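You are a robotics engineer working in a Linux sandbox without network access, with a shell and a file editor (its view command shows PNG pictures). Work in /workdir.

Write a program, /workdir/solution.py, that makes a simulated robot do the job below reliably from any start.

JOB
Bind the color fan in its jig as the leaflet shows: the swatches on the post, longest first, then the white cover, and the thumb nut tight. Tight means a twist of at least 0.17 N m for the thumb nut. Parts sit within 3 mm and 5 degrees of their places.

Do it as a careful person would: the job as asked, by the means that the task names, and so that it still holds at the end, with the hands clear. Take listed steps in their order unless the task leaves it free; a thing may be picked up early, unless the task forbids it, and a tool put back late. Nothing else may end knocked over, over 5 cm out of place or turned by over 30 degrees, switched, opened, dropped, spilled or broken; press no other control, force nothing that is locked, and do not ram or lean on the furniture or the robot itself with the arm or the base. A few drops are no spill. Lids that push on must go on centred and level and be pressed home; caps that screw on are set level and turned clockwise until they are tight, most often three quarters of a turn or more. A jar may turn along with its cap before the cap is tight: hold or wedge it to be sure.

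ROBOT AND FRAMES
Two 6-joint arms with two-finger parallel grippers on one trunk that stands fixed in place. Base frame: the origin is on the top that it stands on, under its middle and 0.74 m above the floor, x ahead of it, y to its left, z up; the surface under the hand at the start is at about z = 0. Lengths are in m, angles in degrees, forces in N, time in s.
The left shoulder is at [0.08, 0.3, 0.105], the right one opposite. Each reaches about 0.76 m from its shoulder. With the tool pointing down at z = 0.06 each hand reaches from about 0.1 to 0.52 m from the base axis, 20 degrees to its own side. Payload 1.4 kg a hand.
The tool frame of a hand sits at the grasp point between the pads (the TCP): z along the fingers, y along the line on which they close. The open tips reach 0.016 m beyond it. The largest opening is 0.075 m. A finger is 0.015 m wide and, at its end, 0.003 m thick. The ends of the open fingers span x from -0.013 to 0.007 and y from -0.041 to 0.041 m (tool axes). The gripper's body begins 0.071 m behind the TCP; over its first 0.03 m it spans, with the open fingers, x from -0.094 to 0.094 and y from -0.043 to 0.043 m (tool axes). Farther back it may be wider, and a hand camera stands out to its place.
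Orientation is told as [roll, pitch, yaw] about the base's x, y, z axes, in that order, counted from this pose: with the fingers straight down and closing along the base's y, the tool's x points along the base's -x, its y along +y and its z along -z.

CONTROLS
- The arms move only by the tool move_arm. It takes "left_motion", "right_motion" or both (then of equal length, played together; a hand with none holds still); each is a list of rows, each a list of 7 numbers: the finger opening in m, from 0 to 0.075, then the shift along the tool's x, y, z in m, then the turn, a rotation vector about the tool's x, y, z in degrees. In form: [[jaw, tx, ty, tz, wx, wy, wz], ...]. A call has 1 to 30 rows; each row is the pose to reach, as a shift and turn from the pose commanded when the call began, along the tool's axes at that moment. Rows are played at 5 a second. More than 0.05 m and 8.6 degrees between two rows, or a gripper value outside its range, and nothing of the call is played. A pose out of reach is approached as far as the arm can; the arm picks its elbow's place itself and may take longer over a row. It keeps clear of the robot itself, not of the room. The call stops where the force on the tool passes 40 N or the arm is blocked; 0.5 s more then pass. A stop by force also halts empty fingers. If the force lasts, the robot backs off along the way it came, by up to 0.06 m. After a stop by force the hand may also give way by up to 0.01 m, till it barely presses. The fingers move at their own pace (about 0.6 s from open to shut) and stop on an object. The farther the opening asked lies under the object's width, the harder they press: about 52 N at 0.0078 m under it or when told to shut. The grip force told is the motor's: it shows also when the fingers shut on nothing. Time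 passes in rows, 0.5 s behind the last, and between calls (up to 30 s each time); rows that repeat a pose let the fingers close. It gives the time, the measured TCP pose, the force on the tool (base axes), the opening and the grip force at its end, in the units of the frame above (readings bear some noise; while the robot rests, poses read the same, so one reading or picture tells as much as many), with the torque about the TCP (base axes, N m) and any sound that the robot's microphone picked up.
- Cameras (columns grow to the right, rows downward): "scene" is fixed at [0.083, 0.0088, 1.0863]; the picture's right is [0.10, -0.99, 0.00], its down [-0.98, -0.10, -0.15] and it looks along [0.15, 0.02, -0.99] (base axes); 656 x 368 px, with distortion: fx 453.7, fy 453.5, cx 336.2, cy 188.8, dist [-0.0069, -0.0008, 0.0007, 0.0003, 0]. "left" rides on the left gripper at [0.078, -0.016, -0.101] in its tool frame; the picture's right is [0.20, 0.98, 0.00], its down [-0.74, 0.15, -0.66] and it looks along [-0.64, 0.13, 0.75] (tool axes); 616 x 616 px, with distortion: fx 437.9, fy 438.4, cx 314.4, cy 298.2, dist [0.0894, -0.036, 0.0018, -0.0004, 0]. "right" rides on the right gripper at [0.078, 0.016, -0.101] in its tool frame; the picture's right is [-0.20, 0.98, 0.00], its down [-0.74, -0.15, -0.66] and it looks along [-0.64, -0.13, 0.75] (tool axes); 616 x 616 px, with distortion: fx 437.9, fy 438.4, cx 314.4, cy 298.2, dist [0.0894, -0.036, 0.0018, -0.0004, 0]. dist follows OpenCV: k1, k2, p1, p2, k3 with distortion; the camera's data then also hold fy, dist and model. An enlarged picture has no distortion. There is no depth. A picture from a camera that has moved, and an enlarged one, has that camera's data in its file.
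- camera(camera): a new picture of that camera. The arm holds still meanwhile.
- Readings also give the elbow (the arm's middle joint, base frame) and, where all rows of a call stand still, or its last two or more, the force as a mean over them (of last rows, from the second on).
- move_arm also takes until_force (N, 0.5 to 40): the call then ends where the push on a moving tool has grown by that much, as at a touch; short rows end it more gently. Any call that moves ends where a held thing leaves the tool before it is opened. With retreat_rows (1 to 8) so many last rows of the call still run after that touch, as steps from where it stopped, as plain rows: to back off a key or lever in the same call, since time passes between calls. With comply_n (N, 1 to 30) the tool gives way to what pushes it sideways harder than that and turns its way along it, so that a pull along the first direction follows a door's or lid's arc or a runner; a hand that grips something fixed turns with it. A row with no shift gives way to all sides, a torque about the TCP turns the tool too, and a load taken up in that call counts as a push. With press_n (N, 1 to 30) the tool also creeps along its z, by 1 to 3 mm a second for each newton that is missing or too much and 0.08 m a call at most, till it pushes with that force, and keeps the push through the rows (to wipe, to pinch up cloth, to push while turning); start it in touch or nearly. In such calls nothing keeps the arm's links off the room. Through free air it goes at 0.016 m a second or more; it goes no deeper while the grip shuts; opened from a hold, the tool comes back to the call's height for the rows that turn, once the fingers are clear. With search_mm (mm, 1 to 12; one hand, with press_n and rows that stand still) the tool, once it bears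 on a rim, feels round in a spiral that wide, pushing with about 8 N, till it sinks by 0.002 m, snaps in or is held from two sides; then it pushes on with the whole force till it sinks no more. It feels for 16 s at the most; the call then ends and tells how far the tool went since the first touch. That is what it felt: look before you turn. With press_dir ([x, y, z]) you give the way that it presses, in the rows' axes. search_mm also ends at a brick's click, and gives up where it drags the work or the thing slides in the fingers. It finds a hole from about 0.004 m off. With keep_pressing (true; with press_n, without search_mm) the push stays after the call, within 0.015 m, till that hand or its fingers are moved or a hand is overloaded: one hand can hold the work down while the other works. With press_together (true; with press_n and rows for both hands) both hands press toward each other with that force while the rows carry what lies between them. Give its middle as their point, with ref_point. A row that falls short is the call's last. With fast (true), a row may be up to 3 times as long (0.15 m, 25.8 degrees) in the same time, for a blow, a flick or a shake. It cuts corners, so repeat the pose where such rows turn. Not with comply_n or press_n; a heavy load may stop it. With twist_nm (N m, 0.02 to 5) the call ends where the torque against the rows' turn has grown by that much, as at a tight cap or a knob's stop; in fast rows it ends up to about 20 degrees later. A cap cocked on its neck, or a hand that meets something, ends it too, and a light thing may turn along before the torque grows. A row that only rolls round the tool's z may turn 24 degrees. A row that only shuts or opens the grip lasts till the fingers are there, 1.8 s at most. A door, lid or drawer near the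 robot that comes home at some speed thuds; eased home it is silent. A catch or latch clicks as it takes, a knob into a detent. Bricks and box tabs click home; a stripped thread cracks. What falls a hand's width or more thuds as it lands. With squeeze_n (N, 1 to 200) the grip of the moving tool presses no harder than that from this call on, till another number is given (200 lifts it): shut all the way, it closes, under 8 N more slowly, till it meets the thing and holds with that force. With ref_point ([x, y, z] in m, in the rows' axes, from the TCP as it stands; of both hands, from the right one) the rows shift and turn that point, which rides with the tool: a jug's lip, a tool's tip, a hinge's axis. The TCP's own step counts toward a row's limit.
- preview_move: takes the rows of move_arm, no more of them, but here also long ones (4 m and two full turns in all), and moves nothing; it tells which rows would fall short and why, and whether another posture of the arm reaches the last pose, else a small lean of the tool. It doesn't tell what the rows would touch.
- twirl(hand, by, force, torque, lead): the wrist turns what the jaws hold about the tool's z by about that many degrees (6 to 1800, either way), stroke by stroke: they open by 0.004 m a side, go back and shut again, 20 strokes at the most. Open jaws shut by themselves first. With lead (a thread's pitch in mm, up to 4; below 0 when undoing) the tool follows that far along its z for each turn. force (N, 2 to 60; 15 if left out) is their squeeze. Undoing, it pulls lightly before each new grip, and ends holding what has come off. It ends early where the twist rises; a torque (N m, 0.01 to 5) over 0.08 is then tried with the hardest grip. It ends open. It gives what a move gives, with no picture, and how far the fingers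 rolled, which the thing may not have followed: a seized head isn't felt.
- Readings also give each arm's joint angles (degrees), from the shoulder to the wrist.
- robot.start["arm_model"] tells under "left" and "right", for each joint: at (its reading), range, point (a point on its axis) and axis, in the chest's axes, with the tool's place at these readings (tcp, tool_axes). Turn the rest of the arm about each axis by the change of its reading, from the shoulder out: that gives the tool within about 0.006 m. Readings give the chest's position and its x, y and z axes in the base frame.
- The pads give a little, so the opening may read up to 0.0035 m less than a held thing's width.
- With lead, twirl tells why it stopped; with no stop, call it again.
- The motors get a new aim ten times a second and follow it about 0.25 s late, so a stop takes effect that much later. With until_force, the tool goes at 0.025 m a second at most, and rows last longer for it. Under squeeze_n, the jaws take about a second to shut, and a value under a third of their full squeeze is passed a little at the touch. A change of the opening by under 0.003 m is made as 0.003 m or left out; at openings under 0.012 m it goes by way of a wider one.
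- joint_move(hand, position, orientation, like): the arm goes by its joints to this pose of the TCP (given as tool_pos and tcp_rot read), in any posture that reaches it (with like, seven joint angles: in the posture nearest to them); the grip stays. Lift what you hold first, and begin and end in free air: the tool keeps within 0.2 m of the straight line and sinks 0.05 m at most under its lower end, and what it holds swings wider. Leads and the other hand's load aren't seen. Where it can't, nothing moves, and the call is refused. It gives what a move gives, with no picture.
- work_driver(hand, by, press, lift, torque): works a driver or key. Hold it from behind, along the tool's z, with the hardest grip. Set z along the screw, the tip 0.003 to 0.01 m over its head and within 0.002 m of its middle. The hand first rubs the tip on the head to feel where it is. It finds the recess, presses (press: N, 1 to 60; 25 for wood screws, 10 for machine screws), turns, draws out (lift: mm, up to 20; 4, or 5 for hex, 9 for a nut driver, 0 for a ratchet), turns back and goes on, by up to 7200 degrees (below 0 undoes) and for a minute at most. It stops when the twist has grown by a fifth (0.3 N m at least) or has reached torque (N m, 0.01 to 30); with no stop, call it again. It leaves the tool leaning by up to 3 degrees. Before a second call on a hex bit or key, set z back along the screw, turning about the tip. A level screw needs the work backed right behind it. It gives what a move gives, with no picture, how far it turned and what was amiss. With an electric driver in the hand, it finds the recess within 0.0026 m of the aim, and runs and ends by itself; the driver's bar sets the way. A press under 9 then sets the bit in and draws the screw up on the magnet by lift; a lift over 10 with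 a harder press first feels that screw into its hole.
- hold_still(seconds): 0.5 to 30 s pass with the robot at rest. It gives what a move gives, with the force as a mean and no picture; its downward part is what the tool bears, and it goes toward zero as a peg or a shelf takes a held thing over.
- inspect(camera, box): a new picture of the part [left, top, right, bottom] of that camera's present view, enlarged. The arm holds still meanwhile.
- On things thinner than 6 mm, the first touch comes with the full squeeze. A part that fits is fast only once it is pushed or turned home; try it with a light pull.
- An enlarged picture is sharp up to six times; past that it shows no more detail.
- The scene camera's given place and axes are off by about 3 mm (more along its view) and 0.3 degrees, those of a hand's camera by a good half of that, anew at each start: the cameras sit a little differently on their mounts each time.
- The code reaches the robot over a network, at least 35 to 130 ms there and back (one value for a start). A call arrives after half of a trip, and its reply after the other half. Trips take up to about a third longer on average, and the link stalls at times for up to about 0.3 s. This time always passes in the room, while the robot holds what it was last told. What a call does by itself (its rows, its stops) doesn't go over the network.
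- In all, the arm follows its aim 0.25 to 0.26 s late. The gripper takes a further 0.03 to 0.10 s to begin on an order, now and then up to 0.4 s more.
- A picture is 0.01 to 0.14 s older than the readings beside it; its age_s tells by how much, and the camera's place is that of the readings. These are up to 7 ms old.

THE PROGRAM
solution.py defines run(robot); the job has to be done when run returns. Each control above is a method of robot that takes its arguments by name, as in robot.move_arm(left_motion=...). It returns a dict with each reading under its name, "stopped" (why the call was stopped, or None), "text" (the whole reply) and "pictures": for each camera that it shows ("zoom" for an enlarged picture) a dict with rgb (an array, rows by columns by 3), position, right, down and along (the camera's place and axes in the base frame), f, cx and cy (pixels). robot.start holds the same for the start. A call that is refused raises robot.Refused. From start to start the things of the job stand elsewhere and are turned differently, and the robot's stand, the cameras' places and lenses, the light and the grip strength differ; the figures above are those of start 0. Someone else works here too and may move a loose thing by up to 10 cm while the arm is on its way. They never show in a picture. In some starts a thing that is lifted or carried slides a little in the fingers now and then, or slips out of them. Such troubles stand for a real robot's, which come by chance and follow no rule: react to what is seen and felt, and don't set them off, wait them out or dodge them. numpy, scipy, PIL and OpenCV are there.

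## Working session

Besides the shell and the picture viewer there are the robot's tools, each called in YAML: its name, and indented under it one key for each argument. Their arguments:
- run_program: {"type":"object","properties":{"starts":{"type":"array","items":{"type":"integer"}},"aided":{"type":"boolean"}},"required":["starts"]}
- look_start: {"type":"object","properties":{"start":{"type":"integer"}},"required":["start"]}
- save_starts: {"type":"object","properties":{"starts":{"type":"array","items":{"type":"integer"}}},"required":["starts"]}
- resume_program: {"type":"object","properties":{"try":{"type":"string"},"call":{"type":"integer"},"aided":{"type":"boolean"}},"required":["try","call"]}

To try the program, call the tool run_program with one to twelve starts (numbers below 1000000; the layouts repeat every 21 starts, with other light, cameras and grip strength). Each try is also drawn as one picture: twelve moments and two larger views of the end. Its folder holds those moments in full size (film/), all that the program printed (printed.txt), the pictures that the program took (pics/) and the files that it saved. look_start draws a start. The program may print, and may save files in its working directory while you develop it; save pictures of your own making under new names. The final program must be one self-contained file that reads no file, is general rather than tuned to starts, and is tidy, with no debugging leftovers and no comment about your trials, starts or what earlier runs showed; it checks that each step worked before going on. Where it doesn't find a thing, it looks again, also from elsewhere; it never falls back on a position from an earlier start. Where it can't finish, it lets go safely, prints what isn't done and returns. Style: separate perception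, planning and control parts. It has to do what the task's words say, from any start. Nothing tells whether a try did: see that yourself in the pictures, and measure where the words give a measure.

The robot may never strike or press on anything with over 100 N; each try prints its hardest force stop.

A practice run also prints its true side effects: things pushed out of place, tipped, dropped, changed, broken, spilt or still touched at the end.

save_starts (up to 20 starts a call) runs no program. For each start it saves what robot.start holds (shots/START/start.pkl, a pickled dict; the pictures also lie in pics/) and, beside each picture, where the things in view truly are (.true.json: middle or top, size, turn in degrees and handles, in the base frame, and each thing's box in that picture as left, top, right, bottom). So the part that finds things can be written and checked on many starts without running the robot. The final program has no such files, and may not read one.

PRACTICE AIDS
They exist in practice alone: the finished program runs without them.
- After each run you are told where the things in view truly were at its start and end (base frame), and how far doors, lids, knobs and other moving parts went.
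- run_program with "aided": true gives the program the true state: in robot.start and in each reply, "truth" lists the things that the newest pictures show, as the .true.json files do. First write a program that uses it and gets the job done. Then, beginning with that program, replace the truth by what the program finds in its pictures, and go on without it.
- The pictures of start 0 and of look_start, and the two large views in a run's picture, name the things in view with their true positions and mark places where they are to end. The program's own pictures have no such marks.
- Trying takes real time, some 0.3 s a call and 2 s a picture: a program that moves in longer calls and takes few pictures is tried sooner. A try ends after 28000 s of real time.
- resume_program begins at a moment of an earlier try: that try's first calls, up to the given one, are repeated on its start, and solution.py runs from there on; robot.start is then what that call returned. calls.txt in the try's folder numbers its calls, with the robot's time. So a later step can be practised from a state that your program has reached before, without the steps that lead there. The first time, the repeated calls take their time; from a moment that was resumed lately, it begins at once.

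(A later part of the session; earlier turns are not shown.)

```bash
cd /workdir; cat dev/p5_plan.py
```

```text
# --------------------------------------------------------------------------------------
# Planning: grasps, places and routes
# --------------------------------------------------------------------------------------

Box = namedtuple("Box", "inverse half berth skin")  # berth: the gap that is liked round its rounded skin
Grasp = namedtuple("Grasp", "pose cost")            # the tool's pose in the part's frame
Plan = namedtuple("Plan", "side grasp spot")        # no spot: the part goes onto the post

FOLDED = np.radians([0.0, -12, 112, 78, 90, 0])
PARKED = FOLDED + np.radians([-90, 0, 0, 0, 0, 0])
SEARCH_POSTURES = [np.radians([bearing, -28, 105, 84, 90, roll]) for bearing in (45, 0, -45) for roll in (-90, 0, 90)]
OUTWARD = np.radians(-40)                           # beyond this bearing the room is unknown: swing folded
INWARD = np.radians(35)                             # beyond this one the folded arm nears the trunk
HOVER = 0.072                                       # the fingertips' height over the table, on the way
ABOVE_POST = POST_TOP + 0.012
LONGEST_STROKE = 180
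TURNING_PITCHES = (-35, -20, 0, 20, 40)             # the hand's leans for turning a fallen nut
TURNING_BERTH = 0.02                                # leaning so far, its body comes down among the things


def box(pose, xs, ys, zs, berth=0.003, skin=0.0):
    limits = np.array([xs, ys, zs], float)
    return Box(inverse(pose @ shift(*limits.mean(1))), np.ptp(limits, axis=1) / 2, berth, skin)


def part_box(part, pose):
    return box(pose, (-part.back, part.length - part.back), (-part.width / 2, part.width / 2), (0, part.height))


def opening_for(part):
    return part.width + 0.016


def hand_spheres(gap):
    """Rows of x, y, z and radius, in the tool's frame, that fill the hand."""
    rows = [(x, y, -0.084, 0.027) for x in (-0.076, -0.044, -0.012) for y in (-0.03, 0, 0.03)]
    rows += [(-0.044, 0, z, 0.045) for z in (-0.12, -0.16)]
    rows += [(0.085, y, -0.109, 0.028) for y in (-0.016, 0.016)] + [(0.04, 0, -0.115, 0.025)]
    for z in (0.0145, 0.011, 0.006, 0.0, -0.008, -0.018, -0.03, -0.045, -0.06):
        x0, x1, thick = (np.interp(-z, -FINGER[:, 0], FINGER[:, k]) for k in (1, 2, 3))
        for x in np.linspace(x0 + thick / 2, x1 - thick / 2, 4):
            rows += [(x, side * (gap + thick) / 2, z, thick / 2) for side in (-1, 1)]
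    return np.array(rows)


def grasp_pose(x, heading, pitch, roll, depth):
    """The tool with its fingertips at x of the part, the lowest of them `depth` under it.

    With no heading the camera is on the side of the hole; pitch lowers the camera.
    """
    rotation = turn(Z, heading) @ turn(Y, -pitch) @ turn(X, roll) @ FINGERS_DOWN
    lowest = carry(rotation, box_corners(FINGER[0, 1:3], (0,), (0,)))[:, 2].min()
    return shift(x, 0, -depth - lowest) @ rotation @ shift(z=-TIP)


def grasps_of(part, for_post, shallow=False):
    """Ways to hold a part. Those for the post keep the hole in view and the hand nearly upright.

    Shallow ones do not reach under the part. The cover needs them: its seat is just under the post's step.
    """
    if part is NUT:
        leans = [(0, 0)] if for_post else itertools.product((-25, 0, 15, 30, 40, 45), (-14, 0, 14))
        return [Grasp(grasp_pose(0, heading, pitch, roll, -part.foot), abs(pitch) / 20 + abs(roll) / 10)
                for pitch, roll in leans for heading in range(0, 360, 10)]
    pitches = np.arange(-20, 41, 10) if for_post else (-40, -35, *range(-30, 41, 10))
    places = np.arange(0 if for_post else -0.010, 0.056, 0.005)
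    depths = (0.0,) if shallow or (for_post and part is COVER) else (0.0025, 0.0)
    grasps = []
    for heading, pitch, roll, x, depth in itertools.product(
            (0, 180), pitches, (0,) if for_post else (-14, 0, 14), places, depths):
        if depth or not roll:
            cost = (pitch / 25) ** 2 + abs(roll) / 5 + abs(x - (0.035 if heading else 0.015)) / 0.04
            grasps.append(Grasp(grasp_pose(x, heading, pitch, roll, depth), cost + (not depth)))
    return grasps


NUT_GRASP = grasp_pose(0, 0, 0, 0, -NUT.foot)


def across_wheel(place, pitch, depth=0.0047):
    """The pitched tool with the lowest corner of its fingertips under a level pose at the wheel's middle."""
    return place @ grasp_pose(0.0065 * np.sin(np.radians(pitch)), 0, pitch, 0, depth)


def depth_of(part, grasp):
    """How far the fingertips reach under a part that is held in this pose."""
    tips = box_corners(FINGER[0, 1:3], (-part.width / 2, part.width / 2), (TIP,))
    return -carry(grasp, tips)[:, 2].min()


def letting_go(part, grasp):
    """The tool's pose over a part's place with the fingertips just clear of what lies below."""
    return shift(z=max(0.0, depth_of(part, grasp) + 0.0005)) @ grasp


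def raised(angles, degrees):
    """Joint angles with the whole arm tipped up at the shoulder."""
    return angles - np.radians([0, degrees, 0, 0, 0, 0])


def distances(points, obstacle):
    """Signed distances from points to a box."""
    beyond = np.abs(carry(obstacle.inverse, points)) - obstacle.half
    return np.linalg.norm(np.maximum(beyond, 0), axis=-1) + np.minimum(beyond.max(-1), 0) - obstacle.skin


class Planner:
    """Chooses grasps and routes that keep the arms off the things on the map."""

    def __init__(self, world, arms):
        self.world, self.arms = world, arms
        self.failures = []  # parts with the plans that did not work out

    def obstacles(self, side, without=None):
        world, origin = self.world, np.eye(4)
        boxes = [box(origin, (-2, 2), (-2, 2), (-1, 0)), box(origin, (-0.06, 0.06), (-0.06, 0.06), (0, 1))]
        for name, arm in self.arms.items():
            radius, top = (0.05, SHOULDER_HEIGHT) if name == side else (0.125, 0.4)
            boxes.append(box(shift(*arm.base), (0, 0), (0, 0), (0, top), skin=radius))
        if world.leaflet is not None:
            board = world.leaflet @ turn(Y, np.degrees(np.arctan2(*LEAFLET_TOP)))
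            half = LEAFLET_WIDTH / 2
            boxes.append(box(board, (0, 0.1), (-half, half), (0, np.hypot(*LEAFLET_TOP)), 0.025))
        if world.jig is not None:
            rim = POCKET_Y + 0.007
            boxes += [box(world.jig, PLATE_X, (-PLATE_Y, PLATE_Y), (0, PLATE_TOP)),
                      box(world.jig, np.add(POCKET_X, (-0.007, 0.007)), (-rim, rim), (0, SWATCHES[0].seat))]
            boxes += [box(world.jig @ shift(*at), (-radius, radius), (-radius, radius), (0, top))
                      for at, radius, top in [(0 * Z, POST_RADIUS, POST_TOP)]
                      + [(pin, PIN_RADIUS, PIN_TOP) for pin in PINS]]
            boxes += [part_box(part, world.jig @ shift(z=part.seat)) for part in world.stack]
        for part, pose in world.rests.items():
            for x in part.length / 2 - part.back + np.array([-RAIL_OFFSET, RAIL_OFFSET]):
                boxes.append(box(pose, (x - RAIL_WIDTH / 2, x + RAIL_WIDTH / 2), (-0.036, 0.036), (-RAIL_TOP, 0)))
        return boxes + [part_box(part, pose) for part, pose in world.loose.items() if part is not without]

    def clearances(self, side, angles, spheres, boxes):
        """The gap between the arm and each box, for each row of joint angles."""
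        tools, joints = self.arms[side].posture(angles)
        shares = np.linspace(0, 1, 5)[:, None]
        forearm = joints[:, None, 2] * (1 - shares) + joints[:, None, 3] * shares
        hand = spheres[:, :3] @ tools[:, :3, :3].transpose(0, 2, 1) + tools[:, None, :3, 3]
        centres = np.concatenate([hand, forearm, joints[:, 4:5]], 1)
        radii = np.r_[spheres[:, 3], np.full(6, 0.05)]
        return np.array([(distances(centres, obstacle) - radii).min(1) for obstacle in boxes]).T

    def costs(self, side, part, tools, rise=0.015, berth=0.0):
        """How awkward it is to work at each tool pose and to rise from it; infinite where it can't be."""
        arm = self.arms[side]
        angles, room = arm.solve(tools)
        room = np.minimum(room, arm.solve(shift(z=rise) @ tools)[1])
        costs = np.full(len(tools), np.inf)
        leeway = arm.leeway(angles)
        reached = (room > 3.5) & (leeway > 0.003)
        if reached.any():
            boxes = self.obstacles(side, part)
            spheres = np.vstack([hand_spheres(part.width), hand_spheres(opening_for(part))])
            gaps = self.clearances(side, angles[reached], spheres, boxes)
            berths = np.array([boxes[0].berth] + [max(obstacle.berth, berth) for obstacle in boxes[1:]])
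            elbow = np.degrees(angles[reached, 2])
            strains = [3 - room[reached] / 4, 200 * (0.018 - leeway[reached]), (48 - elbow) / 3, (elbow - 132) / 4]
            total = 250 * np.clip(berths - gaps, 0, None).sum(1) + np.clip(strains, 0, None).sum(0)
            costs[reached] = np.where(gaps.min(1) > -0.001, total, np.inf)
        return costs

    def costs_at_post(self, side, part, grasps):
        costs = np.array([grasp.cost for grasp in grasps])
        if part is NUT:
            first, angle = self.nut_stroke(side)
            nut = self.world.loose[NUT]
            if self.world.is_on_post(NUT, nut):
                start = self.world.jig @ turn(Z, first) @ NUT_GRASP
                costs = costs + [gap_between(start, nut @ grasp.pose)[1] / 10 for grasp in grasps]
            return costs + (LONGEST_STROKE / angle if angle >= 60 else np.inf)
        seats = np.array([self.world.jig @ shift(z=part.seat) @ letting_go(part, g.pose) for g in grasps])
        return costs + self.costs(side, part, seats, ABOVE_POST - part.seat)

    def distrust(self, side, part, grasps):
        """Further costs for grasps that are like those that have failed."""
        poses = np.array([grasp.pose for grasp in grasps])
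        costs = np.zeros(len(poses))
        for failed_part, plan in self.failures:
            if failed_part is part and plan.side == side:
                unlike = (poses - plan.grasp.pose) / (0.4, 0.4, 0.4, 0.02)
                costs += np.exp(-0.5 * np.sum(unlike ** 2, (1, 2)))
        return costs

    def choose(self, part):
        """The best way to bring a part to the post: at once, or by way of a spot on the table."""
        pose = self.world.loose[part]
        if has_fallen(part, pose):
            return self.righting()
        grasps = grasps_of(part, True, self.world.is_on_post(part, pose))
        at_post = {side: self.costs_at_post(side, part, grasps) + self.distrust(side, part, grasps)
                   for side in self.arms}
        cost, side, grasp = self.cheapest(part, pose, grasps, at_post)
        plans = [(cost, Plan(side, grasp, None))] if np.isfinite(cost) else []
        if plans and (cost < 7 or self.world.is_on_post(part, pose)):
            return plans[0][1]
        fetches = grasps_of(part, False)
        tools = pose @ np.array([grasp.pose for grasp in fetches])
        at_start = {side: self.costs(side, part, tools) + self.distrust(side, part, fetches)
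                    + [grasp.cost for grasp in fetches] for side in self.arms}
        for spot in self.free_spots(part):
            onward = self.cheapest(part, spot, grasps, at_post)[0]
            if np.isfinite(onward):
                cost, side, grasp = self.cheapest(part, spot, fetches, at_start, setting_down=True)
                if np.isfinite(cost):
                    plans.append((cost + onward + 3 * gap_between(pose, spot)[0], Plan(side, grasp, spot)))
                    if len(plans) >= 12:
                        break
        return min(plans, key=lambda plan: plan[0])[1] if plans else None

    def righting(self):
        """The best way to bring the fallen nut nearer to upright.

        The hand takes it leaning one way and sets it down leaning the other way, which makes a quarter
        turn. Where the hand cannot lean enough, the nut only goes to a place where it can.
        """
        nut = self.world.loose[NUT]
        along_axis = flat(carry(nut, middle_of(NUT)), np.degrees(np.arctan2(nut[1, 2], nut[0, 2])))
        depth = 0.0047 if lean_of(nut) > 135 else 0.007
        poses = [turn(Z, spin) @ inverse(nut) @ across_wheel(along_axis @ turn(Z, yaw), pitch, depth)
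                 for spin in range(0, 360, 15) for yaw in (0, 180) for pitch in TURNING_PITCHES]
        tools, grasps = nut @ np.array(poses), [Grasp(pose, 0) for pose in poses]
        plans = []
        for side in self.arms:
            place, cost = self.turning_place(side)
            costs = cost + self.costs(side, NUT, tools, berth=TURNING_BERTH) + 5 * np.abs(tools[:, 2, 1]) \
                + 3 * self.distrust(side, NUT, grasps)
            for i, pitch in itertools.product(np.flatnonzero(np.isfinite(costs)), TURNING_PITCHES):
                spot = grounded(NUT, across_wheel(place, pitch) @ inverse(grasps[i].pose))
                final = round(lean_of(at_rest(NUT, spot)))
                if -6 < lean_of(spot) - final < (16 if final else 31):
                    plans.append((costs[i] + (final + lean_of(spot)) / 20, Plan(side, grasps[i], spot)))
        return min(plans, key=lambda plan: plan[0])[1] if plans else None

    def turning_place(self, side):
        """The best free place for the nut's wheel at which a hand can lean fully both ways, and its cost."""
        places = [shift(z=middle_of(NUT)[2]) @ spot for spot in self.free_spots(NUT)]
        if not places:
            return None, np.inf
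        costs = [5 * gap_between(place, self.world.jig)[0] for place in places]
        for pitch in (min(TURNING_PITCHES), max(TURNING_PITCHES)):
            tools = np.array([across_wheel(place, pitch, 0.007) for place in places])
            costs = costs + self.costs(side, NUT, tools, berth=TURNING_BERTH)
        return places[costs.argmin()], costs.min()

    def cost_of_taking(self, part, plan):
        return self.costs(plan.side, part, [self.world.loose[part] @ plan.grasp.pose])[0]

    def cheapest(self, part, pose, grasps, other_costs, setting_down=False):
        """The hand and grasp with the least cost at `pose` and at the other end of the way."""
        best = (np.inf, None, None)
        for side, others in other_costs.items():
            usable = [i for i in np.argsort(others)[:120] if np.isfinite(others[i])]
            if usable:
                tools = [letting_go(part, grasps[i].pose) if setting_down else grasps[i].pose for i in usable]
                costs = others[usable] + self.costs(side, part, pose @ np.array(tools))
                if costs.min() < best[0]:
                    best = (costs.min(), side, grasps[usable[costs.argmin()]])
        return best

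    def free_spots(self, part):
        """Poses on the bare table between the things, those near the jig and in line with it first."""
        world = self.world
        known = [arm.base for arm in self.arms.values()] + [world.jig[:3, 3]]
        known += [pose[:3, 3] for pose in world.rests.values()]
        if world.leaflet is not None:
            known += list(carry(world.leaflet, leaflet_body()))
        hull = cv2.convexHull(np.array(known, np.float32)[:, :2].copy())
        boxes = [obstacle for side in self.arms for obstacle in self.obstacles(side, part)[1:]]
        rim = rim_of(part, 0.012)[0]
        yaws = yaw_of(world.jig) + (np.arange(0, 360, 30) if part is NUT else np.arange(-90, 91, 30))
        spots = np.array([flat((x, y, 0), yaw) for x in np.arange(0.14, 0.6, 0.03)
                          for y in np.arange(-0.6, 0.6, 0.03) for yaw in yaws])
        outlines = rim @ spots[:, :3, :3].transpose(0, 2, 1) + spots[:, None, :3, 3] + 0.002 * Z
        free = np.min([distances(outlines, obstacle).min(1) for obstacle in boxes], 0) > 0.025
        spots = [spot for spot, outline in zip(spots[free], outlines[free])
                 if all(cv2.pointPolygonTest(hull, point[:2].tolist(), False) > 0 for point in outline[::3])]
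        return sorted(spots, key=lambda spot: gap_between(spot, world.jig)[0] + gap_between(spot, world.jig)[1] / 900)

    def suits_post(self, side, part, held):
        """Whether a part can go onto the post as it now lies in the fingers."""
        grasp = inverse(held)
        if part is NUT:
            return lean_of(grasp @ FINGERS_DOWN) < 12
        return depth_of(part, grasp) < 0.009 and np.isfinite(self.costs_at_post(side, part, [Grasp(grasp, 0)])[0])

    def spot_for(self, side, part, held, near):
        """The free spot nearest to a pose on which a hand can set down what it holds; None if there is none."""
        spots = sorted(self.free_spots(part), key=lambda spot: gap_between(spot, near)[0])
        costs = self.costs(side, part, np.array(spots) @ letting_go(part, inverse(held))) if spots else []
        return next((spot for spot, cost in zip(spots, costs) if cost < 2), None)

    def jig_view(self, side, height):
        """Joint angles from which a hand's camera has the post and an end of the jig in view."""
        grasps = grasps_of(COVER, True)
        grasp = grasps[self.costs_at_post(side, COVER, grasps).argmin()]
        return self.hover(side, self.world.jig @ shift(z=POST_TOP) @ grasp.pose, height)

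    def part_view(self, side, tool):
        """Joint angles over a grasp; a leaning hand is drawn back, to keep the part in its camera's view."""
        return self.hover(side, shift(*-0.04 * tool[:2, 2]) @ tool)

    def nut_stroke(self, side):
        """The longest clockwise stroke of a hand at the nut on the post: its first heading and its angle."""
        headings = np.arange(360, 0, -10)
        tools = np.array([self.world.jig @ flat(NUT.seat * Z, heading) @ NUT_GRASP for heading in headings])
        free = np.tile(self.costs(side, NUT, tools, ABOVE_POST - NUT.seat) < 1.5, 2)
        counts = [np.argmin(free[first:]) for first in range(len(headings))]
        angle = 10 * (max(counts) - 1)
        spare = max(0, angle - LONGEST_STROKE)
        return headings[np.argmax(counts)] - spare / 2, angle - spare

    def is_roomy(self, side, angles, spheres):
        return self.clearances(side, angles, spheres, self.obstacles(side)).min() > 0.03

    def hover(self, side, tool, height=HOVER):
        """Joint angles over a tool pose; what is out of reach straight up is made up by the shoulder."""
        arm = self.arms[side]
        rise = max(height - carry(tool, TIP * Z)[2], 0.01)
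        shares = np.linspace(1, 0, 6)
        angles, room = arm.solve([shift(z=share * rise) @ tool for share in shares])
        room = np.minimum(room, (np.degrees(angles[:, 2]) - STRETCHED) / 6)
        best = np.argmax(np.minimum(room, 2) + 1e-3 * shares)
        angles[best, 1] -= (1 - shares[best]) * rise / np.hypot(*(tool[:2, 3] - arm.base[:2]))
        return angles[best]

    def route(self, side, start, goal, spheres, without=None):
        """Joint angles to pass through on the shortest clear way by higher postures. None if there is none."""
        boxes = self.obstacles(side, without)
        needed = np.minimum(self.clearances(side, [start, goal], spheres, boxes).min(0) - 0.002, 0.02)
        stops = [start, goal] + [raised(end, degrees) for end in (start, goal) for degrees in (5, 12, 25)]
        first_folded = len(stops)
        stops += [raised(np.r_[bearing, FOLDED[1:5], end[5]], degrees) for end in (start, goal)
                  for bearing in (end[0], np.clip(end[0], OUTWARD, INWARD)) for degrees in (0, 20)]
        lengths = np.abs(np.array(stops)[:, None] - stops).max(2)

        def is_clear(a, b):
            bearings = stops[a][0], stops[b][0]
            unmapped = self.world.jig is None or min(bearings) < OUTWARD
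            if unmapped and np.ptp(bearings) > 0.01 and min(a, b) < first_folded:
                return False
            path = np.linspace(stops[a], stops[b], int(lengths[a, b] / 0.03) + 2)
            return (self.clearances(side, path, spheres, boxes) > needed).all()

        queue, reached = [(0, 0, [0])], set()
        while queue:
            _, length, way = heapq.heappop(queue)
            if way[-1] not in reached and (way == [0] or is_clear(*way[-2:])):
                if way[-1] == 1:
                    return [stops[i] for i in way[1:]]
                reached.add(way[-1])
                for i, further in enumerate(length + lengths[way[-1]] + 0.1):
                    heapq.heappush(queue, (further + lengths[i, 1], further, way + [i]))
        return None
```

```bash
cd /workdir; cat dev/p6_hand.py
```

```text
# --------------------------------------------------------------------------------------
# Control: one hand
# --------------------------------------------------------------------------------------

PUSH = 0.012  # a command this much deeper makes the soft arm push with about 6 N


class Trouble(Exception):
    """A step did not work out."""


class Hand:
    """Moves one hand in the frame of the map and takes its pictures."""

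    def __init__(self, robot, side, readings):
        self.robot, self.side, self.readings = robot, side, readings
        self.arm = Arm(robot.start["arm_model"][side], np.array(robot.start["chest position"]))
        self.mount = inverse(self.read) @ Picture(robot.start["pictures"][side]).pose
        self.aim = self.read    # the pose last commanded
        self.lead = 0.0         # by how much that lay above the tool, when last in free air
        self.jaw = WIDE_OPEN
        self.part = None        # the part between the fingers
        self.held = None        # its pose in the tool's frame
        self.free_twists = []   # the twists read while the nut ran freely
        self.calibrated = False

    def reading(self, name):
        return self.readings[f"{self.side}_{name}"]

    @property
    def read(self):
        """The tool's pose as the motors tell it."""
        rotation = Rotation.from_euler("xyz", self.reading("tcp_rot"), degrees=True)
        return frame(rotation.as_matrix(), self.reading("tool_pos")) @ FINGERS_DOWN

    @property
    def angles(self):
        return np.radians(np.array(self.reading("joint angles"))[JOINTS])

    @property
    def pose(self):
        """The best estimate of the tool's true pose."""
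        return self.arm.true_pose(self.angles, self.read)

    @property
    def gap(self):
        return self.reading("finger_gap")

    @property
    def twist(self):
        """The torque against a clockwise turn, friction included."""
        return self.reading("wrist_torque")[2]

    def is_at(self, angles):
        return np.abs(self.angles - angles).max() < np.radians(6)

    def holds(self, part):
        return self.jaw == 0 and abs(self.gap - part.width) < 0.005

    def height_over(self, jig):
        """How high the held part is in the frame of the jig."""
        return (inverse(jig) @ self.pose @ self.held)[2, 3]

    def spheres(self):
        """Spheres that fill the hand and what it holds."""
        if self.part is None:
            return hand_spheres(self.jaw)
        points = carry(self.held, body_of(self.part))
        return np.vstack([hand_spheres(self.gap), np.c_[points, np.full(len(points), 0.002)]])

    def play(self, poses, **options):
        """Command one pose of the motors' tool after the other. Tells whether a twist has ended that."""
        for first in range(0, len(poses), 30):
            chunk = poses[first:first + 30]
            steps = [to_step(inverse(self.aim) @ pose) for pose in chunk]
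            rows = [[self.jaw, *step[:3].tolist(), *np.degrees(step[3:]).tolist()] for step in steps]
            try:
                reply = self.robot.move_arm(**{f"{self.side}_motion": rows}, **options)
            except self.robot.Refused as refusal:
                raise Trouble(f"a move was refused ({refusal})") from refusal
            self.readings.update({name: value for name, value in reply.items() if name != "pictures"})
            self.aim = self.read if reply["stopped"] or "out of reach" in reply["text"] else chunk[-1]
            if reply["stopped"] and "twist_nm" in options and "torque grew" in reply["stopped"]:
                return True
            if reply["stopped"]:
                raise Trouble(reply["stopped"])
        return False

    def line_to(self, aim, pace):
        way, angle = gap_between(self.aim, aim)
        count = int(max(way / pace, angle / min(6.0, 400 * pace))) + 1
        return [blend(self.aim, aim, (i + 1) / count) for i in range(count)]

    def step_to(self, goal):
        """The step of the motors' tool that takes the true tool to `goal`."""
        angles, room = self.arm.solve([self.pose, goal])
        if room.min() < -60:
            return inverse(self.pose) @ goal
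        here, there = self.arm.chain(angles)[0]
        return inverse(here) @ there

    def glide(self, goal, pace=0.008):
        """Go straight to a true pose, taking off any push that the hand still gives."""
        self.play(self.line_to(self.read @ self.step_to(goal), pace))

    def nudge(self, goal, pace=0.003):
        """From free air, go a little further to a true pose, keeping the lead that the joints' friction needs."""
        self.lead = (self.aim - self.read)[2, 3]
        self.play(self.line_to(self.aim @ self.step_to(goal), pace))

    def aim_anew(self, goal):
        """The command for a true pose, when the last nudge has been held up on its way down."""
        return shift(z=self.lead - (self.aim - self.read)[2, 3]) @ self.aim @ self.step_to(goal)

    def ease(self):
        """Take the push off what holds the hand up."""
        self.play([self.aim_anew(self.pose)])

    def dab(self, goal, lift):
        """Lift the hand a little off what holds it up, and come down anew toward a true pose."""
        aim = self.aim_anew(goal)
        self.play([shift(z=lift) @ self.aim] + [shift(z=share * lift) @ aim for share in np.linspace(1, 0, 6)])

    def wriggle(self, goal, radius):
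        """Push toward a true pose and stroke to and fro across it, so that a hole finds its way over an edge."""
        aim = self.aim_anew(goal)
        stroke = radius * np.array([0.7, 1, 0.3, -0.7, -1, -0.3])
        self.play([shift(*way * direction) @ aim for direction in circle(1.0, 3) for way in stroke] + [aim])

    def arc(self, degrees, pace):
        """Commands that turn the held nut clockwise about its upright axis, beginning with the present one."""
        centre = shift(*(self.pose @ self.held)[:3, 3])
        goals = [centre @ turn(Z, -angle) @ inverse(centre) @ self.pose
                 for angle in np.linspace(0, degrees, int(degrees / pace) + 2)]
        poses = self.arm.chain(self.arm.solve(goals)[0])[0]
        return list(self.aim @ inverse(poses[0]) @ poses)

    def come_back(self, path):
        """Let go of the nut and turn back over it along the commands that it has been turned by.

        Some of the push has to stay until then, or the hand may lift the fan out of its pocket.
        """
        self.set_jaw(opening_for(NUT))
        back = [shift(z=PUSH) @ aim for aim in path[::-2] + path[:1]]
        self.play(back + [blend(back[-1], path[0], 0.5), path[0]], fast=True)

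    def screw(self, degrees, twist):
        """One stroke: push on the held nut and turn it, let go, and come back. Tells whether it met the twist."""
        path = self.arc(degrees, 7.5)
        self.play([shift(z=-share * PUSH) @ path[0] for share in (0.5, 1)])
        met = self.play([shift(z=-PUSH) @ aim for aim in path[1:]], twist_nm=twist)
        if met:
            done = np.argmin([gap_between(aim, self.aim)[1] for aim in path])
            path = [shift(z=PUSH / 4) @ aim for aim in path[:done + 1]]
        else:
            self.free_twists.append(self.twist)
            self.play([shift(z=PUSH / 2) @ self.aim])
        self.come_back(path)
        return met

    def strain(self, degrees, twist):
        """A stroke in small steps, up to this twist beyond the friction. Gives the twist that was reached."""
        friction = max(0.08, np.median(self.free_twists)) if len(self.free_twists) > 2 else 0.12
        path, reached = self.arc(degrees, 4), [0.0]
        for aim in path[1:]:
            self.play([shift(z=-PUSH) @ aim] * 3)
            reached.append(self.twist - friction)
            if reached[-1] > twist or reached[-1] < max(reached) - 0.12:  # or the fingers slip
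                break
        self.play([shift(z=PUSH / 2) @ self.aim])
        self.come_back(path[:len(reached)])
        return max(reached)

    def swing(self, route, pace=0.03):
        """Move through rows of joint angles."""
        path = []
        for start, end in zip([self.angles, *route], route):
            poses = self.arm.chain(np.linspace(start, end, 9))[0]
            way, angle = np.max([gap_between(a, b) for a, b in zip(poses, poses[1:])], 0) * 8
            count = int(max(way / pace, angle / 6.5)) + 1
            path += list(self.arm.chain(np.linspace(start, end, count + 1)[1:])[0])
        self.aim = self.read
        offset = inverse(self.arm.chain(self.angles)[0][0]) @ self.read
        self.play([pose @ offset for pose in path])
        self.aim = self.read

    def set_jaw(self, opening):
        self.jaw = float(opening)
        if opening:
            self.part = None
        self.play([self.aim] * 3)

    def calibrate_mount(self):
        """Find from the sight of the fingertips where the camera truly sits."""
        reply = self.robot.inspect(camera=self.side, box=[150, 110, 480, 440])
        self.mount = measure_mount(Picture(reply["pictures"]["zoom"]), self.mount, self.gap)

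    def learn(self, fit, pose, doubt=0):
        """Refine the arm's model from a fit of a thing whose true pose is known within `doubt`."""
        self.arm.learn(self.angles, self.read, inverse(self.pose) @ fit.pose, pose, fit.covariance + doubt)

    def look(self, region=None):
        """A picture, or an enlarged region of one, placed in the map and with the hand marked as hidden."""
        if region is None:
            picture = Picture(self.robot.camera(camera=self.side)["pictures"][self.side])
        else:
            picture = Picture(self.robot.inspect(camera=self.side, box=region)["pictures"]["zoom"])
        picture.pose = self.pose @ self.mount
        picture.hidden = picture.covered_by([carry(inverse(self.mount), body)
                                             for body in gripper_bodies(self.gap)], 0.0015)
        return picture
```

```bash
cd /workdir; cat dev/p7_job.py
```

```text
# --------------------------------------------------------------------------------------
# Control: the job
# --------------------------------------------------------------------------------------

ATTEMPTS = 18
DABS = 0.0016 * np.array([(0, 0), (0, 0), (1, 0), (-1, 0), (0, 1), (0, -1), (0, 0), (1.8, 0), (-1.8, 0), (0, 0)])
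OFF_POST = 0.0017   # a nut on the post lies farther off its place only when the fan is out of its pocket
MOST_TURN = 3600    # the nut needs about six turns
SNUG = 0.12         # N m; at this twist the nut has come to bear
TIGHT = 0.24        # N m; the job asks for 0.17


def part_way(seen, wanted, gain):
    """A pose at the wanted height that makes good only a share of the other differences."""
    pose = blend(seen, wanted, gain)
    pose[2, 3] = wanted[2, 3]
    return pose


class Job:
    def __init__(self, robot):
        self.robot = robot
        readings = {name: value for name, value in robot.start.items() if name != "pictures"}
        self.hands = {side: Hand(robot, side, readings) for side in ("left", "right")}
        self.world = Map()
        self.planner = Planner(self.world, {side: hand.arm for side, hand in self.hands.items()})

    # Getting about

    def travel(self, hand, goal):
        for _ in range(3):
            route = self.planner.route(hand.side, hand.angles, goal, hand.spheres(), hand.part)
            if route is None:
                raise Trouble(f"there is no clear way for the {hand.side} arm")
            hand.swing(route)
            if hand.is_at(goal):
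                return
        raise Trouble(f"the {hand.side} arm does not get where it is sent")

    def park(self, hand):
        if not hand.is_at(PARKED):
            self.travel(hand, PARKED)

    def park_both(self):
        for hand in self.hands.values():
            self.park(hand)

    def take_turn(self, side):
        """Give one hand the table."""
        for other in self.hands.values():
            if other.side != side:
                self.park(other)
        return self.hands[side]

    def rise(self, hand):
        """Straight up out of the things, then on to the height of the ways."""
        height = carry(hand.pose, TIP * Z)[2]
        if height < POST_TOP:
            hand.glide(shift(z=0.015) @ hand.pose, 0.004)
        if height < HOVER - 0.008:
            hand.swing([self.planner.hover(hand.side, hand.pose)], 0.01)

    # Finding things

    def scene_pictures(self):
        """The scene camera's view of the table in enlarged pieces, then as a whole."""
        whole = Picture(self.robot.camera(camera="scene")["pictures"]["scene"])
        pictures = [Picture(self.robot.inspect(camera="scene", box=region)["pictures"]["zoom"])
                    for region in tiles_of(whole)] + [whole]
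        for picture in pictures:
            picture.hide([body for hand in self.hands.values() for body in hand.arm.bodies(hand.angles)], 0.008)
        return pictures

    def search(self, found, earlier=()):
        """Look from above, then with each hand's camera, until `found()`."""
        self.park_both()
        self.world.read_overview(self.scene_pictures() + list(earlier))
        for side, posture in itertools.product(self.hands, SEARCH_POSTURES):
            if found():
                break
            hand = self.take_turn(side)
            route = self.planner.route(side, hand.angles, posture, hand.spheres())
            if route and self.planner.is_roomy(side, posture, hand.spheres()):
                hand.swing(route)
                self.world.read_picture(hand.look())
        return found()

    def find_jig(self):
        """The first look round: with the arms where they stand, and with them out of the way."""
        self.search(lambda: self.world.jig is not None, self.scene_pictures())

    def calibrate(self, hand):
        """Learn from a look at the jig how the arm differs from its readings."""
        world = self.world
        hand.arm.forget()
        hand.calibrate_mount()
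        for height in HOVER + np.array([0.02, 0.06, 0.0]):
            self.travel(hand, self.planner.jig_view(hand.side, height))
            picture = hand.look()
            fits = [measure_jig(picture, jig, spread(0.02, 5, 5), world.stack, ROUGH)
                    for jig in (world.jig, world.jig @ END_FOR_END)]
            pins = [agreement(fit, "pin") if fit else 0.0 for fit in fits]
            if pins[1] > max(pins[0] + 0.3, 0.7) and not world.stack:
                world.jig = world.jig @ END_FOR_END
                break
            if fits[0] and agreement(fits[0], "end", "pin") > 0.7:
                hand.learn(fits[0], world.jig)
                hand.calibrated = True
                return
        raise Trouble("the jig does not lie as it was seen")

    # Picking up and putting down

    def sight(self, hand, part, grasp):
        """Go over a part and find it anew. Tells whether it lies about where it was expected."""
        expected = self.world.loose[part]
        if abs(hand.jaw - opening_for(part)) > 0.001:
            hand.set_jaw(opening_for(part))
        self.travel(hand, self.planner.part_view(hand.side, expected @ grasp))
        picture = hand.look()
        fit = self.world.locate(picture, part)
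        self.world.read_picture(picture)
        if fit is None:
            if self.world.loose[part] is expected:
                del self.world.loose[part]
            raise Trouble(f"the {part.name} is not where it was seen")
        if part is NUT:  # which side is up shows best in an enlargement
            closer = hand.look(region_round(picture, carry(fit.pose, middle_of(NUT)), 150))
            fit = measure_nut(closer, fit.pose)
            fit = fit._replace(pose=fit.pose @ turn(Z, yaw_of(inverse(fit.pose) @ expected)))
        if self.world.note_part(part, fit.pose) and not has_fallen(part, fit.pose):
            hand.learn(fit, self.world.loose[part], spread((0.02, 0.02, 0.0005), 0.3, 20))
        way, angle = gap_between(expected, self.world.loose[part])
        return way < 0.015 and angle < 6

    def get_over(self, hand, part, plan):
        """Bring the open hand over a part, going after it if it has moved. Gives its pose as this hand sees it."""
        cost = self.planner.cost_of_taking(part, plan)
        on_post = self.world.is_on_post(part, self.world.loose[part])
        for _ in range(3):
            is_there = self.sight(hand, part, plan.grasp.pose)
            pose = self.world.loose[part]
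            if self.planner.cost_of_taking(part, plan) > cost + 2 or self.world.is_on_post(part, pose) != on_post:
                break
            if is_there:
                return pose
        raise Trouble(f"the {part.name} has to be taken in another way")

    def follow(self, hand, part, pose):
        """Measure again a part that the hand is coming down on."""
        picture = hand.look()
        fit = measure_part(picture, part, pose, spread(0.003, 1, 1.5), (0.005, *FINE))
        if not is_plain(picture, part, fit):
            raise Trouble(f"the {part.name} is not where it was a moment ago")
        return fit.pose

    def approach(self, hand, part, pose, grasp):
        """Come down until the open fingers are just over their place on a part. Gives the part's pose."""
        hand.glide(shift(z=0.022) @ pose @ grasp)
        pose = self.follow(hand, part, pose)
        hand.nudge(part_way(hand.pose, shift(z=0.008) @ pose @ grasp, 0.8))
        return pose

    def grip(self, hand, part, pose, grasp):
        """From close by, bring the fingers to their place on a part and shut them."""
        def is_within(across, upward):
            miss = (hand.pose - pose @ grasp)[:3, 3]
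            return (np.abs(miss) < (across, across, upward)).all()

        for _ in range(5):
            pose = self.follow(hand, part, pose)
            if is_within(0.002, 0.0015 if part is NUT else 0.001):
                break
            hand.nudge(part_way(hand.pose, pose @ grasp, 0.8))
        if not is_within(0.004, 0.003):
            raise Trouble(f"the hand does not get to the {part.name}")
        if abs(depth_of(part, grasp)) < 0.001 and pose[2, 3] < RAIL_TOP / 2:
            hand.nudge(shift(z=-0.0015) @ hand.pose)
        held = inverse(hand.pose) @ pose
        hand.set_jaw(0)
        if not hand.holds(part):
            raise Trouble(f"the fingers missed the {part.name}")
        hand.part, hand.held = part, shift(y=-held[1, 3]) @ held

    def check_hold(self, hand, picture, anew=False):
        """See whether the part has slid in the fingers; if so, measure in an enlargement how it lies."""
        part, before = hand.part, hand.pose @ hand.held
        fits = (measure_part(picture, part, before, doubt, reaches)
                for doubt, reaches in ((spread(0.002, 2, 1.5), FINE), (spread(0.008, 8, 4), COARSE)))
        fit = next((fit for fit in fits if is_plain(picture, part, fit)), None)
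        if fit is None or not hand.holds(part):
            raise Trouble(f"the {part.name} is not seen in the fingers")
        if anew or has_moved(picture, before, fit.pose):
            middle = (carry(fit.pose, part.height * Z) + carry(hand.pose, TIP * Z)) / 2
            closer = hand.look(region_round(picture, middle, 210))
            doubt = fit.covariance + spread(0.001, 0.3, 0.3)
            fit = measure_part(closer, part, fit.pose, doubt, (0.0008, 0.0005, 0.0003))
            hand.held = inverse(hand.pose) @ fit.pose

    def set_down(self, hand, spot):
        part = hand.part
        goal = spot @ letting_go(part, inverse(hand.held))
        self.travel(hand, self.planner.hover(hand.side, goal))
        hand.glide(shift(z=0.015) @ goal)
        hand.glide(shift(z=-0.003) @ goal, 0.003)
        hand.glide(hand.pose)
        self.world.loose[part] = at_rest(part, spot)
        hand.set_jaw(opening_for(part))

    # Work at the post

    def view_jig(self, hand, jig):
        """The jig's pose as a hand that holds a part over it sees it."""
        picture = hand.look()
        self.check_hold(hand, picture)
        hidden = picture.covered_by([carry(inverse(hand.mount) @ hand.held, body_of(hand.part))], 0.001)
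        for doubt, reaches in ((spread(0.0015, 0.7, 0.7), FINE), (spread(0.005, 2, 2), COARSE)):
            fit = measure_jig(picture, jig, doubt, self.world.stack, reaches, hidden)
            if fit is not None:
                return fit.pose
        hand.calibrated = False
        raise Trouble("the jig is not seen under the hand")

    def thread_on(self, hand):
        """Bring the held part's hole over the post's tip and onto it. Gives the jig's pose as seen there."""
        part, jig = hand.part, self.world.jig
        tip = shift(z=POST_TOP)
        if part is NUT:  # the hand comes down turned for the first stroke
            tip = tip @ turn(Z, self.planner.nut_stroke(hand.side)[0] + yaw_of(NUT_GRASP @ hand.held))

        def toward(offset, gain):
            pose = part_way(hand.pose @ hand.held, jig @ shift(*offset) @ tip, gain)
            return pose @ inverse(hand.held)

        self.travel(hand, self.planner.hover(hand.side, jig @ tip @ inverse(hand.held)))
        for height, gain in ((0.011, 1.0), (0.004, 0.7), (-0.006, 0.6)):
            jig = self.view_jig(hand, jig)
            if not self.planner.suits_post(hand.side, part, hand.held):
                raise Trouble(f"the {part.name} lies badly in the fingers")
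            hand.nudge(toward((0, 0, height), gain), 0.003 if height > 0 else 0.002)
        for x, y in DABS:
            if hand.height_over(jig) < entry_of(part):
                return jig
            jig = self.view_jig(hand, jig)
            hand.dab(toward((x, y, -0.006), 0.75), 0.010)
        raise Trouble(f"the {part.name} does not go over the post")

    def lower(self, hand, jig):
        """Take a swatch down the post, past the step, and let go of it over its seat."""
        def toward(height):
            return part_way(hand.pose @ hand.held, jig @ shift(z=height), 0.6) @ inverse(hand.held)

        part = hand.part
        hand.nudge(toward(POST_STEP - 0.005), 0.002)
        for radius in (0.002, 0.003, 0.002, 0.003):
            if hand.height_over(jig) > POST_STEP - 0.0009:
                hand.dab(toward(POST_STEP - 0.005), 0.008)
            if hand.height_over(jig) > POST_STEP - 0.0009:
                hand.wriggle(toward(POST_STEP - 0.004), radius)
        release = part.seat + max(0.0, depth_of(part, inverse(hand.held)))
        if release + 0.002 < hand.height_over(jig) < POST_STEP - 0.0009:
            hand.nudge(toward(release))
        self.world.loose[part] = hand.pose @ hand.held
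        hand.set_jaw(part.width + 0.012)

    def is_seated(self, hand, part, jig):
        picture = hand.look()
        fit = measure_jig(picture, jig, spread(0.003, 1, 1), self.world.stack + [part], (0.005, *FINE))
        if fit is None:
            return False
        seat = fit.pose @ shift(z=part.seat)
        play = 0.003 if part is NUT else 0.0004
        fit = measure_part(picture, part, seat, spread((play, play, 0.003), 1.5, 2), (0.004, *FINE))
        x, y, z = carry(inverse(seat), fit.pose[:3, 3])
        across, upward = (OFF_POST, 0.0022) if part is NUT else (0.003, 0.004)
        return is_plain(picture, part, fit) and gap_between(seat, fit.pose)[1] < 3.5 \
            and np.hypot(x, y) < across and abs(z) < upward

    def bind(self, hand, jig):
        """Finish with a held part that has the post in its hole."""
        part = hand.part
        if part is NUT:
            self.tighten(hand, jig)
        else:
            self.lower(hand, jig)
        hand.glide(shift(z=ABOVE_POST - carry(hand.pose, TIP * Z)[2]) @ hand.pose)
        if not self.is_seated(hand, part, jig):
            raise Trouble(f"the {part.name} is not seen on its seat")
        self.world.add_to_stack(part)

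    def settle_fan(self, hand, jig):
        """With the nut in hand, work the fan back into its pocket if it has ridden up. Gives the jig's pose."""
        for radius in (0.004, 0.006, 0.005) * 3:
            jig = self.view_jig(hand, jig)
            nut = (hand.pose @ hand.held)[:3, 3]
            x, y, z = carry(inverse(jig), nut)
            if np.hypot(x, y) < OFF_POST and z < self.world.nut_height + 0.002:
                self.world.nut_height = min(self.world.nut_height, z)
                return jig
            place = shift(*(carry(jig, (x / 4, y / 4, z - 0.006)) - nut)) @ hand.pose
            hand.dab(place, 0.008)
            hand.wriggle(shift(z=-0.006) @ hand.pose, radius)
            hand.ease()
        raise Trouble("the fan does not lie in its pocket")

    def tighten(self, hand, jig):
        """Screw the nut down stroke by stroke until it bears on the cover, then pull it tight."""
        first, angle = self.planner.nut_stroke(hand.side)
        hand.ease()
        snug = False
        for _ in range(MOST_TURN // angle):
            jig = self.settle_fan(hand, jig)
            nut = self.world.loose[NUT] = flat((hand.pose @ hand.held)[:3, 3], yaw_of(jig) + first)
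            if not snug or hand.height_over(jig) > NUT.seat + 0.002:
                snug = hand.screw(angle, SNUG)
            elif hand.strain(min(angle, 120), TIGHT + 0.08) > TIGHT:
                return
            else:
                snug = False
            self.grip(hand, NUT, nut, NUT_GRASP)
        raise Trouble("the thumb nut does not get tight")

    # The order of things

    def try_part(self, part):
        """One go at bringing a part to its seat, or to a better place to take it from."""
        if part is NUT and self.world.nut_is_threaded:
            self.world.loose[NUT] = self.world.jig @ shift(z=self.world.nut_height)
        if part not in self.world.loose and not self.search(lambda: part in self.world.loose):
            raise Trouble(f"the {part.name} is not found")
        plan = self.planner.choose(part)
        if plan is None:
            del self.world.loose[part]
            raise Trouble(f"the {part.name} lies where no hand can take it")
        try:
            self.carry_out(plan, part)
        except Trouble:
            self.planner.failures.append((part, plan))
            raise

    def carry_out(self, plan, part):
        hand = self.take_turn(plan.side)
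        if not hand.calibrated:
            self.calibrate(hand)
        grasp = plan.grasp.pose
        pose = self.get_over(hand, part, plan)
        if not self.world.is_on_post(part, pose):
            self.grip(hand, part, self.approach(hand, part, pose, grasp), grasp)
            self.rise(hand)
            self.check_hold(hand, hand.look(), True)
            if plan.spot is None:
                self.bind(hand, self.thread_on(hand))
            else:
                self.set_down(hand, plan.spot)
        elif part is not NUT and self.is_seated(hand, part, self.world.jig):
            self.world.add_to_stack(part)
        else:  # it hangs on the post; lifting it could take the whole fan out of the jig
            self.grip(hand, part, self.approach(hand, part, pose, grasp), grasp)
            self.bind(hand, self.view_jig(hand, self.world.jig))
        self.rise(hand)

    def free_hands(self):
        """Put down what a trouble has left in a hand, and bring both hands up."""
        for hand in self.hands.values():
            part = hand.part
            if part is not None:
                pose = hand.pose @ hand.held
                on_post = self.world.is_on_post(part, pose)
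                self.world.loose[part] = pose if on_post else at_rest(part, pose)
                if hand.holds(part) and not on_post:
                    self.rise(hand)
                    spot = self.planner.spot_for(hand.side, part, hand.held, pose)
                    self.set_down(hand, grounded(part, pose) if spot is None else spot)
            if hand.jaw == 0:
                hand.set_jaw(opening_for(COVER))
            self.rise(hand)

    def persist(self, step, is_done, attempts=ATTEMPTS):
        """Repeat a step, each time from empty hands, until it has had its effect. Tells whether it has."""
        for _ in range(attempts):
            try:
                self.free_hands()
                step()
            except Trouble as trouble:
                print(f"Trouble: {trouble}.")
            if is_done():
                return True
        return False

    def work(self):
        """Bind the parts in their order, as far as that goes."""
        world = self.world
        if self.persist(self.find_jig, lambda: world.jig is not None, 2):
            for part in PARTS:
                if not self.persist(functools.partial(self.try_part, part), lambda: part in world.stack):
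                    break

    def withdraw(self):
        self.persist(self.park_both, lambda: all(hand.jaw and hand.is_at(PARKED) for hand in self.hands.values()), 4)


def run(robot):
    job = Job(robot)
    try:
        job.work()
    finally:
        job.withdraw()
    missing = [part.name for part in PARTS if part not in job.world.stack]
    print(f"Not done: {', '.join(missing)}." if missing else "The fan is bound and its nut is tight.")
```

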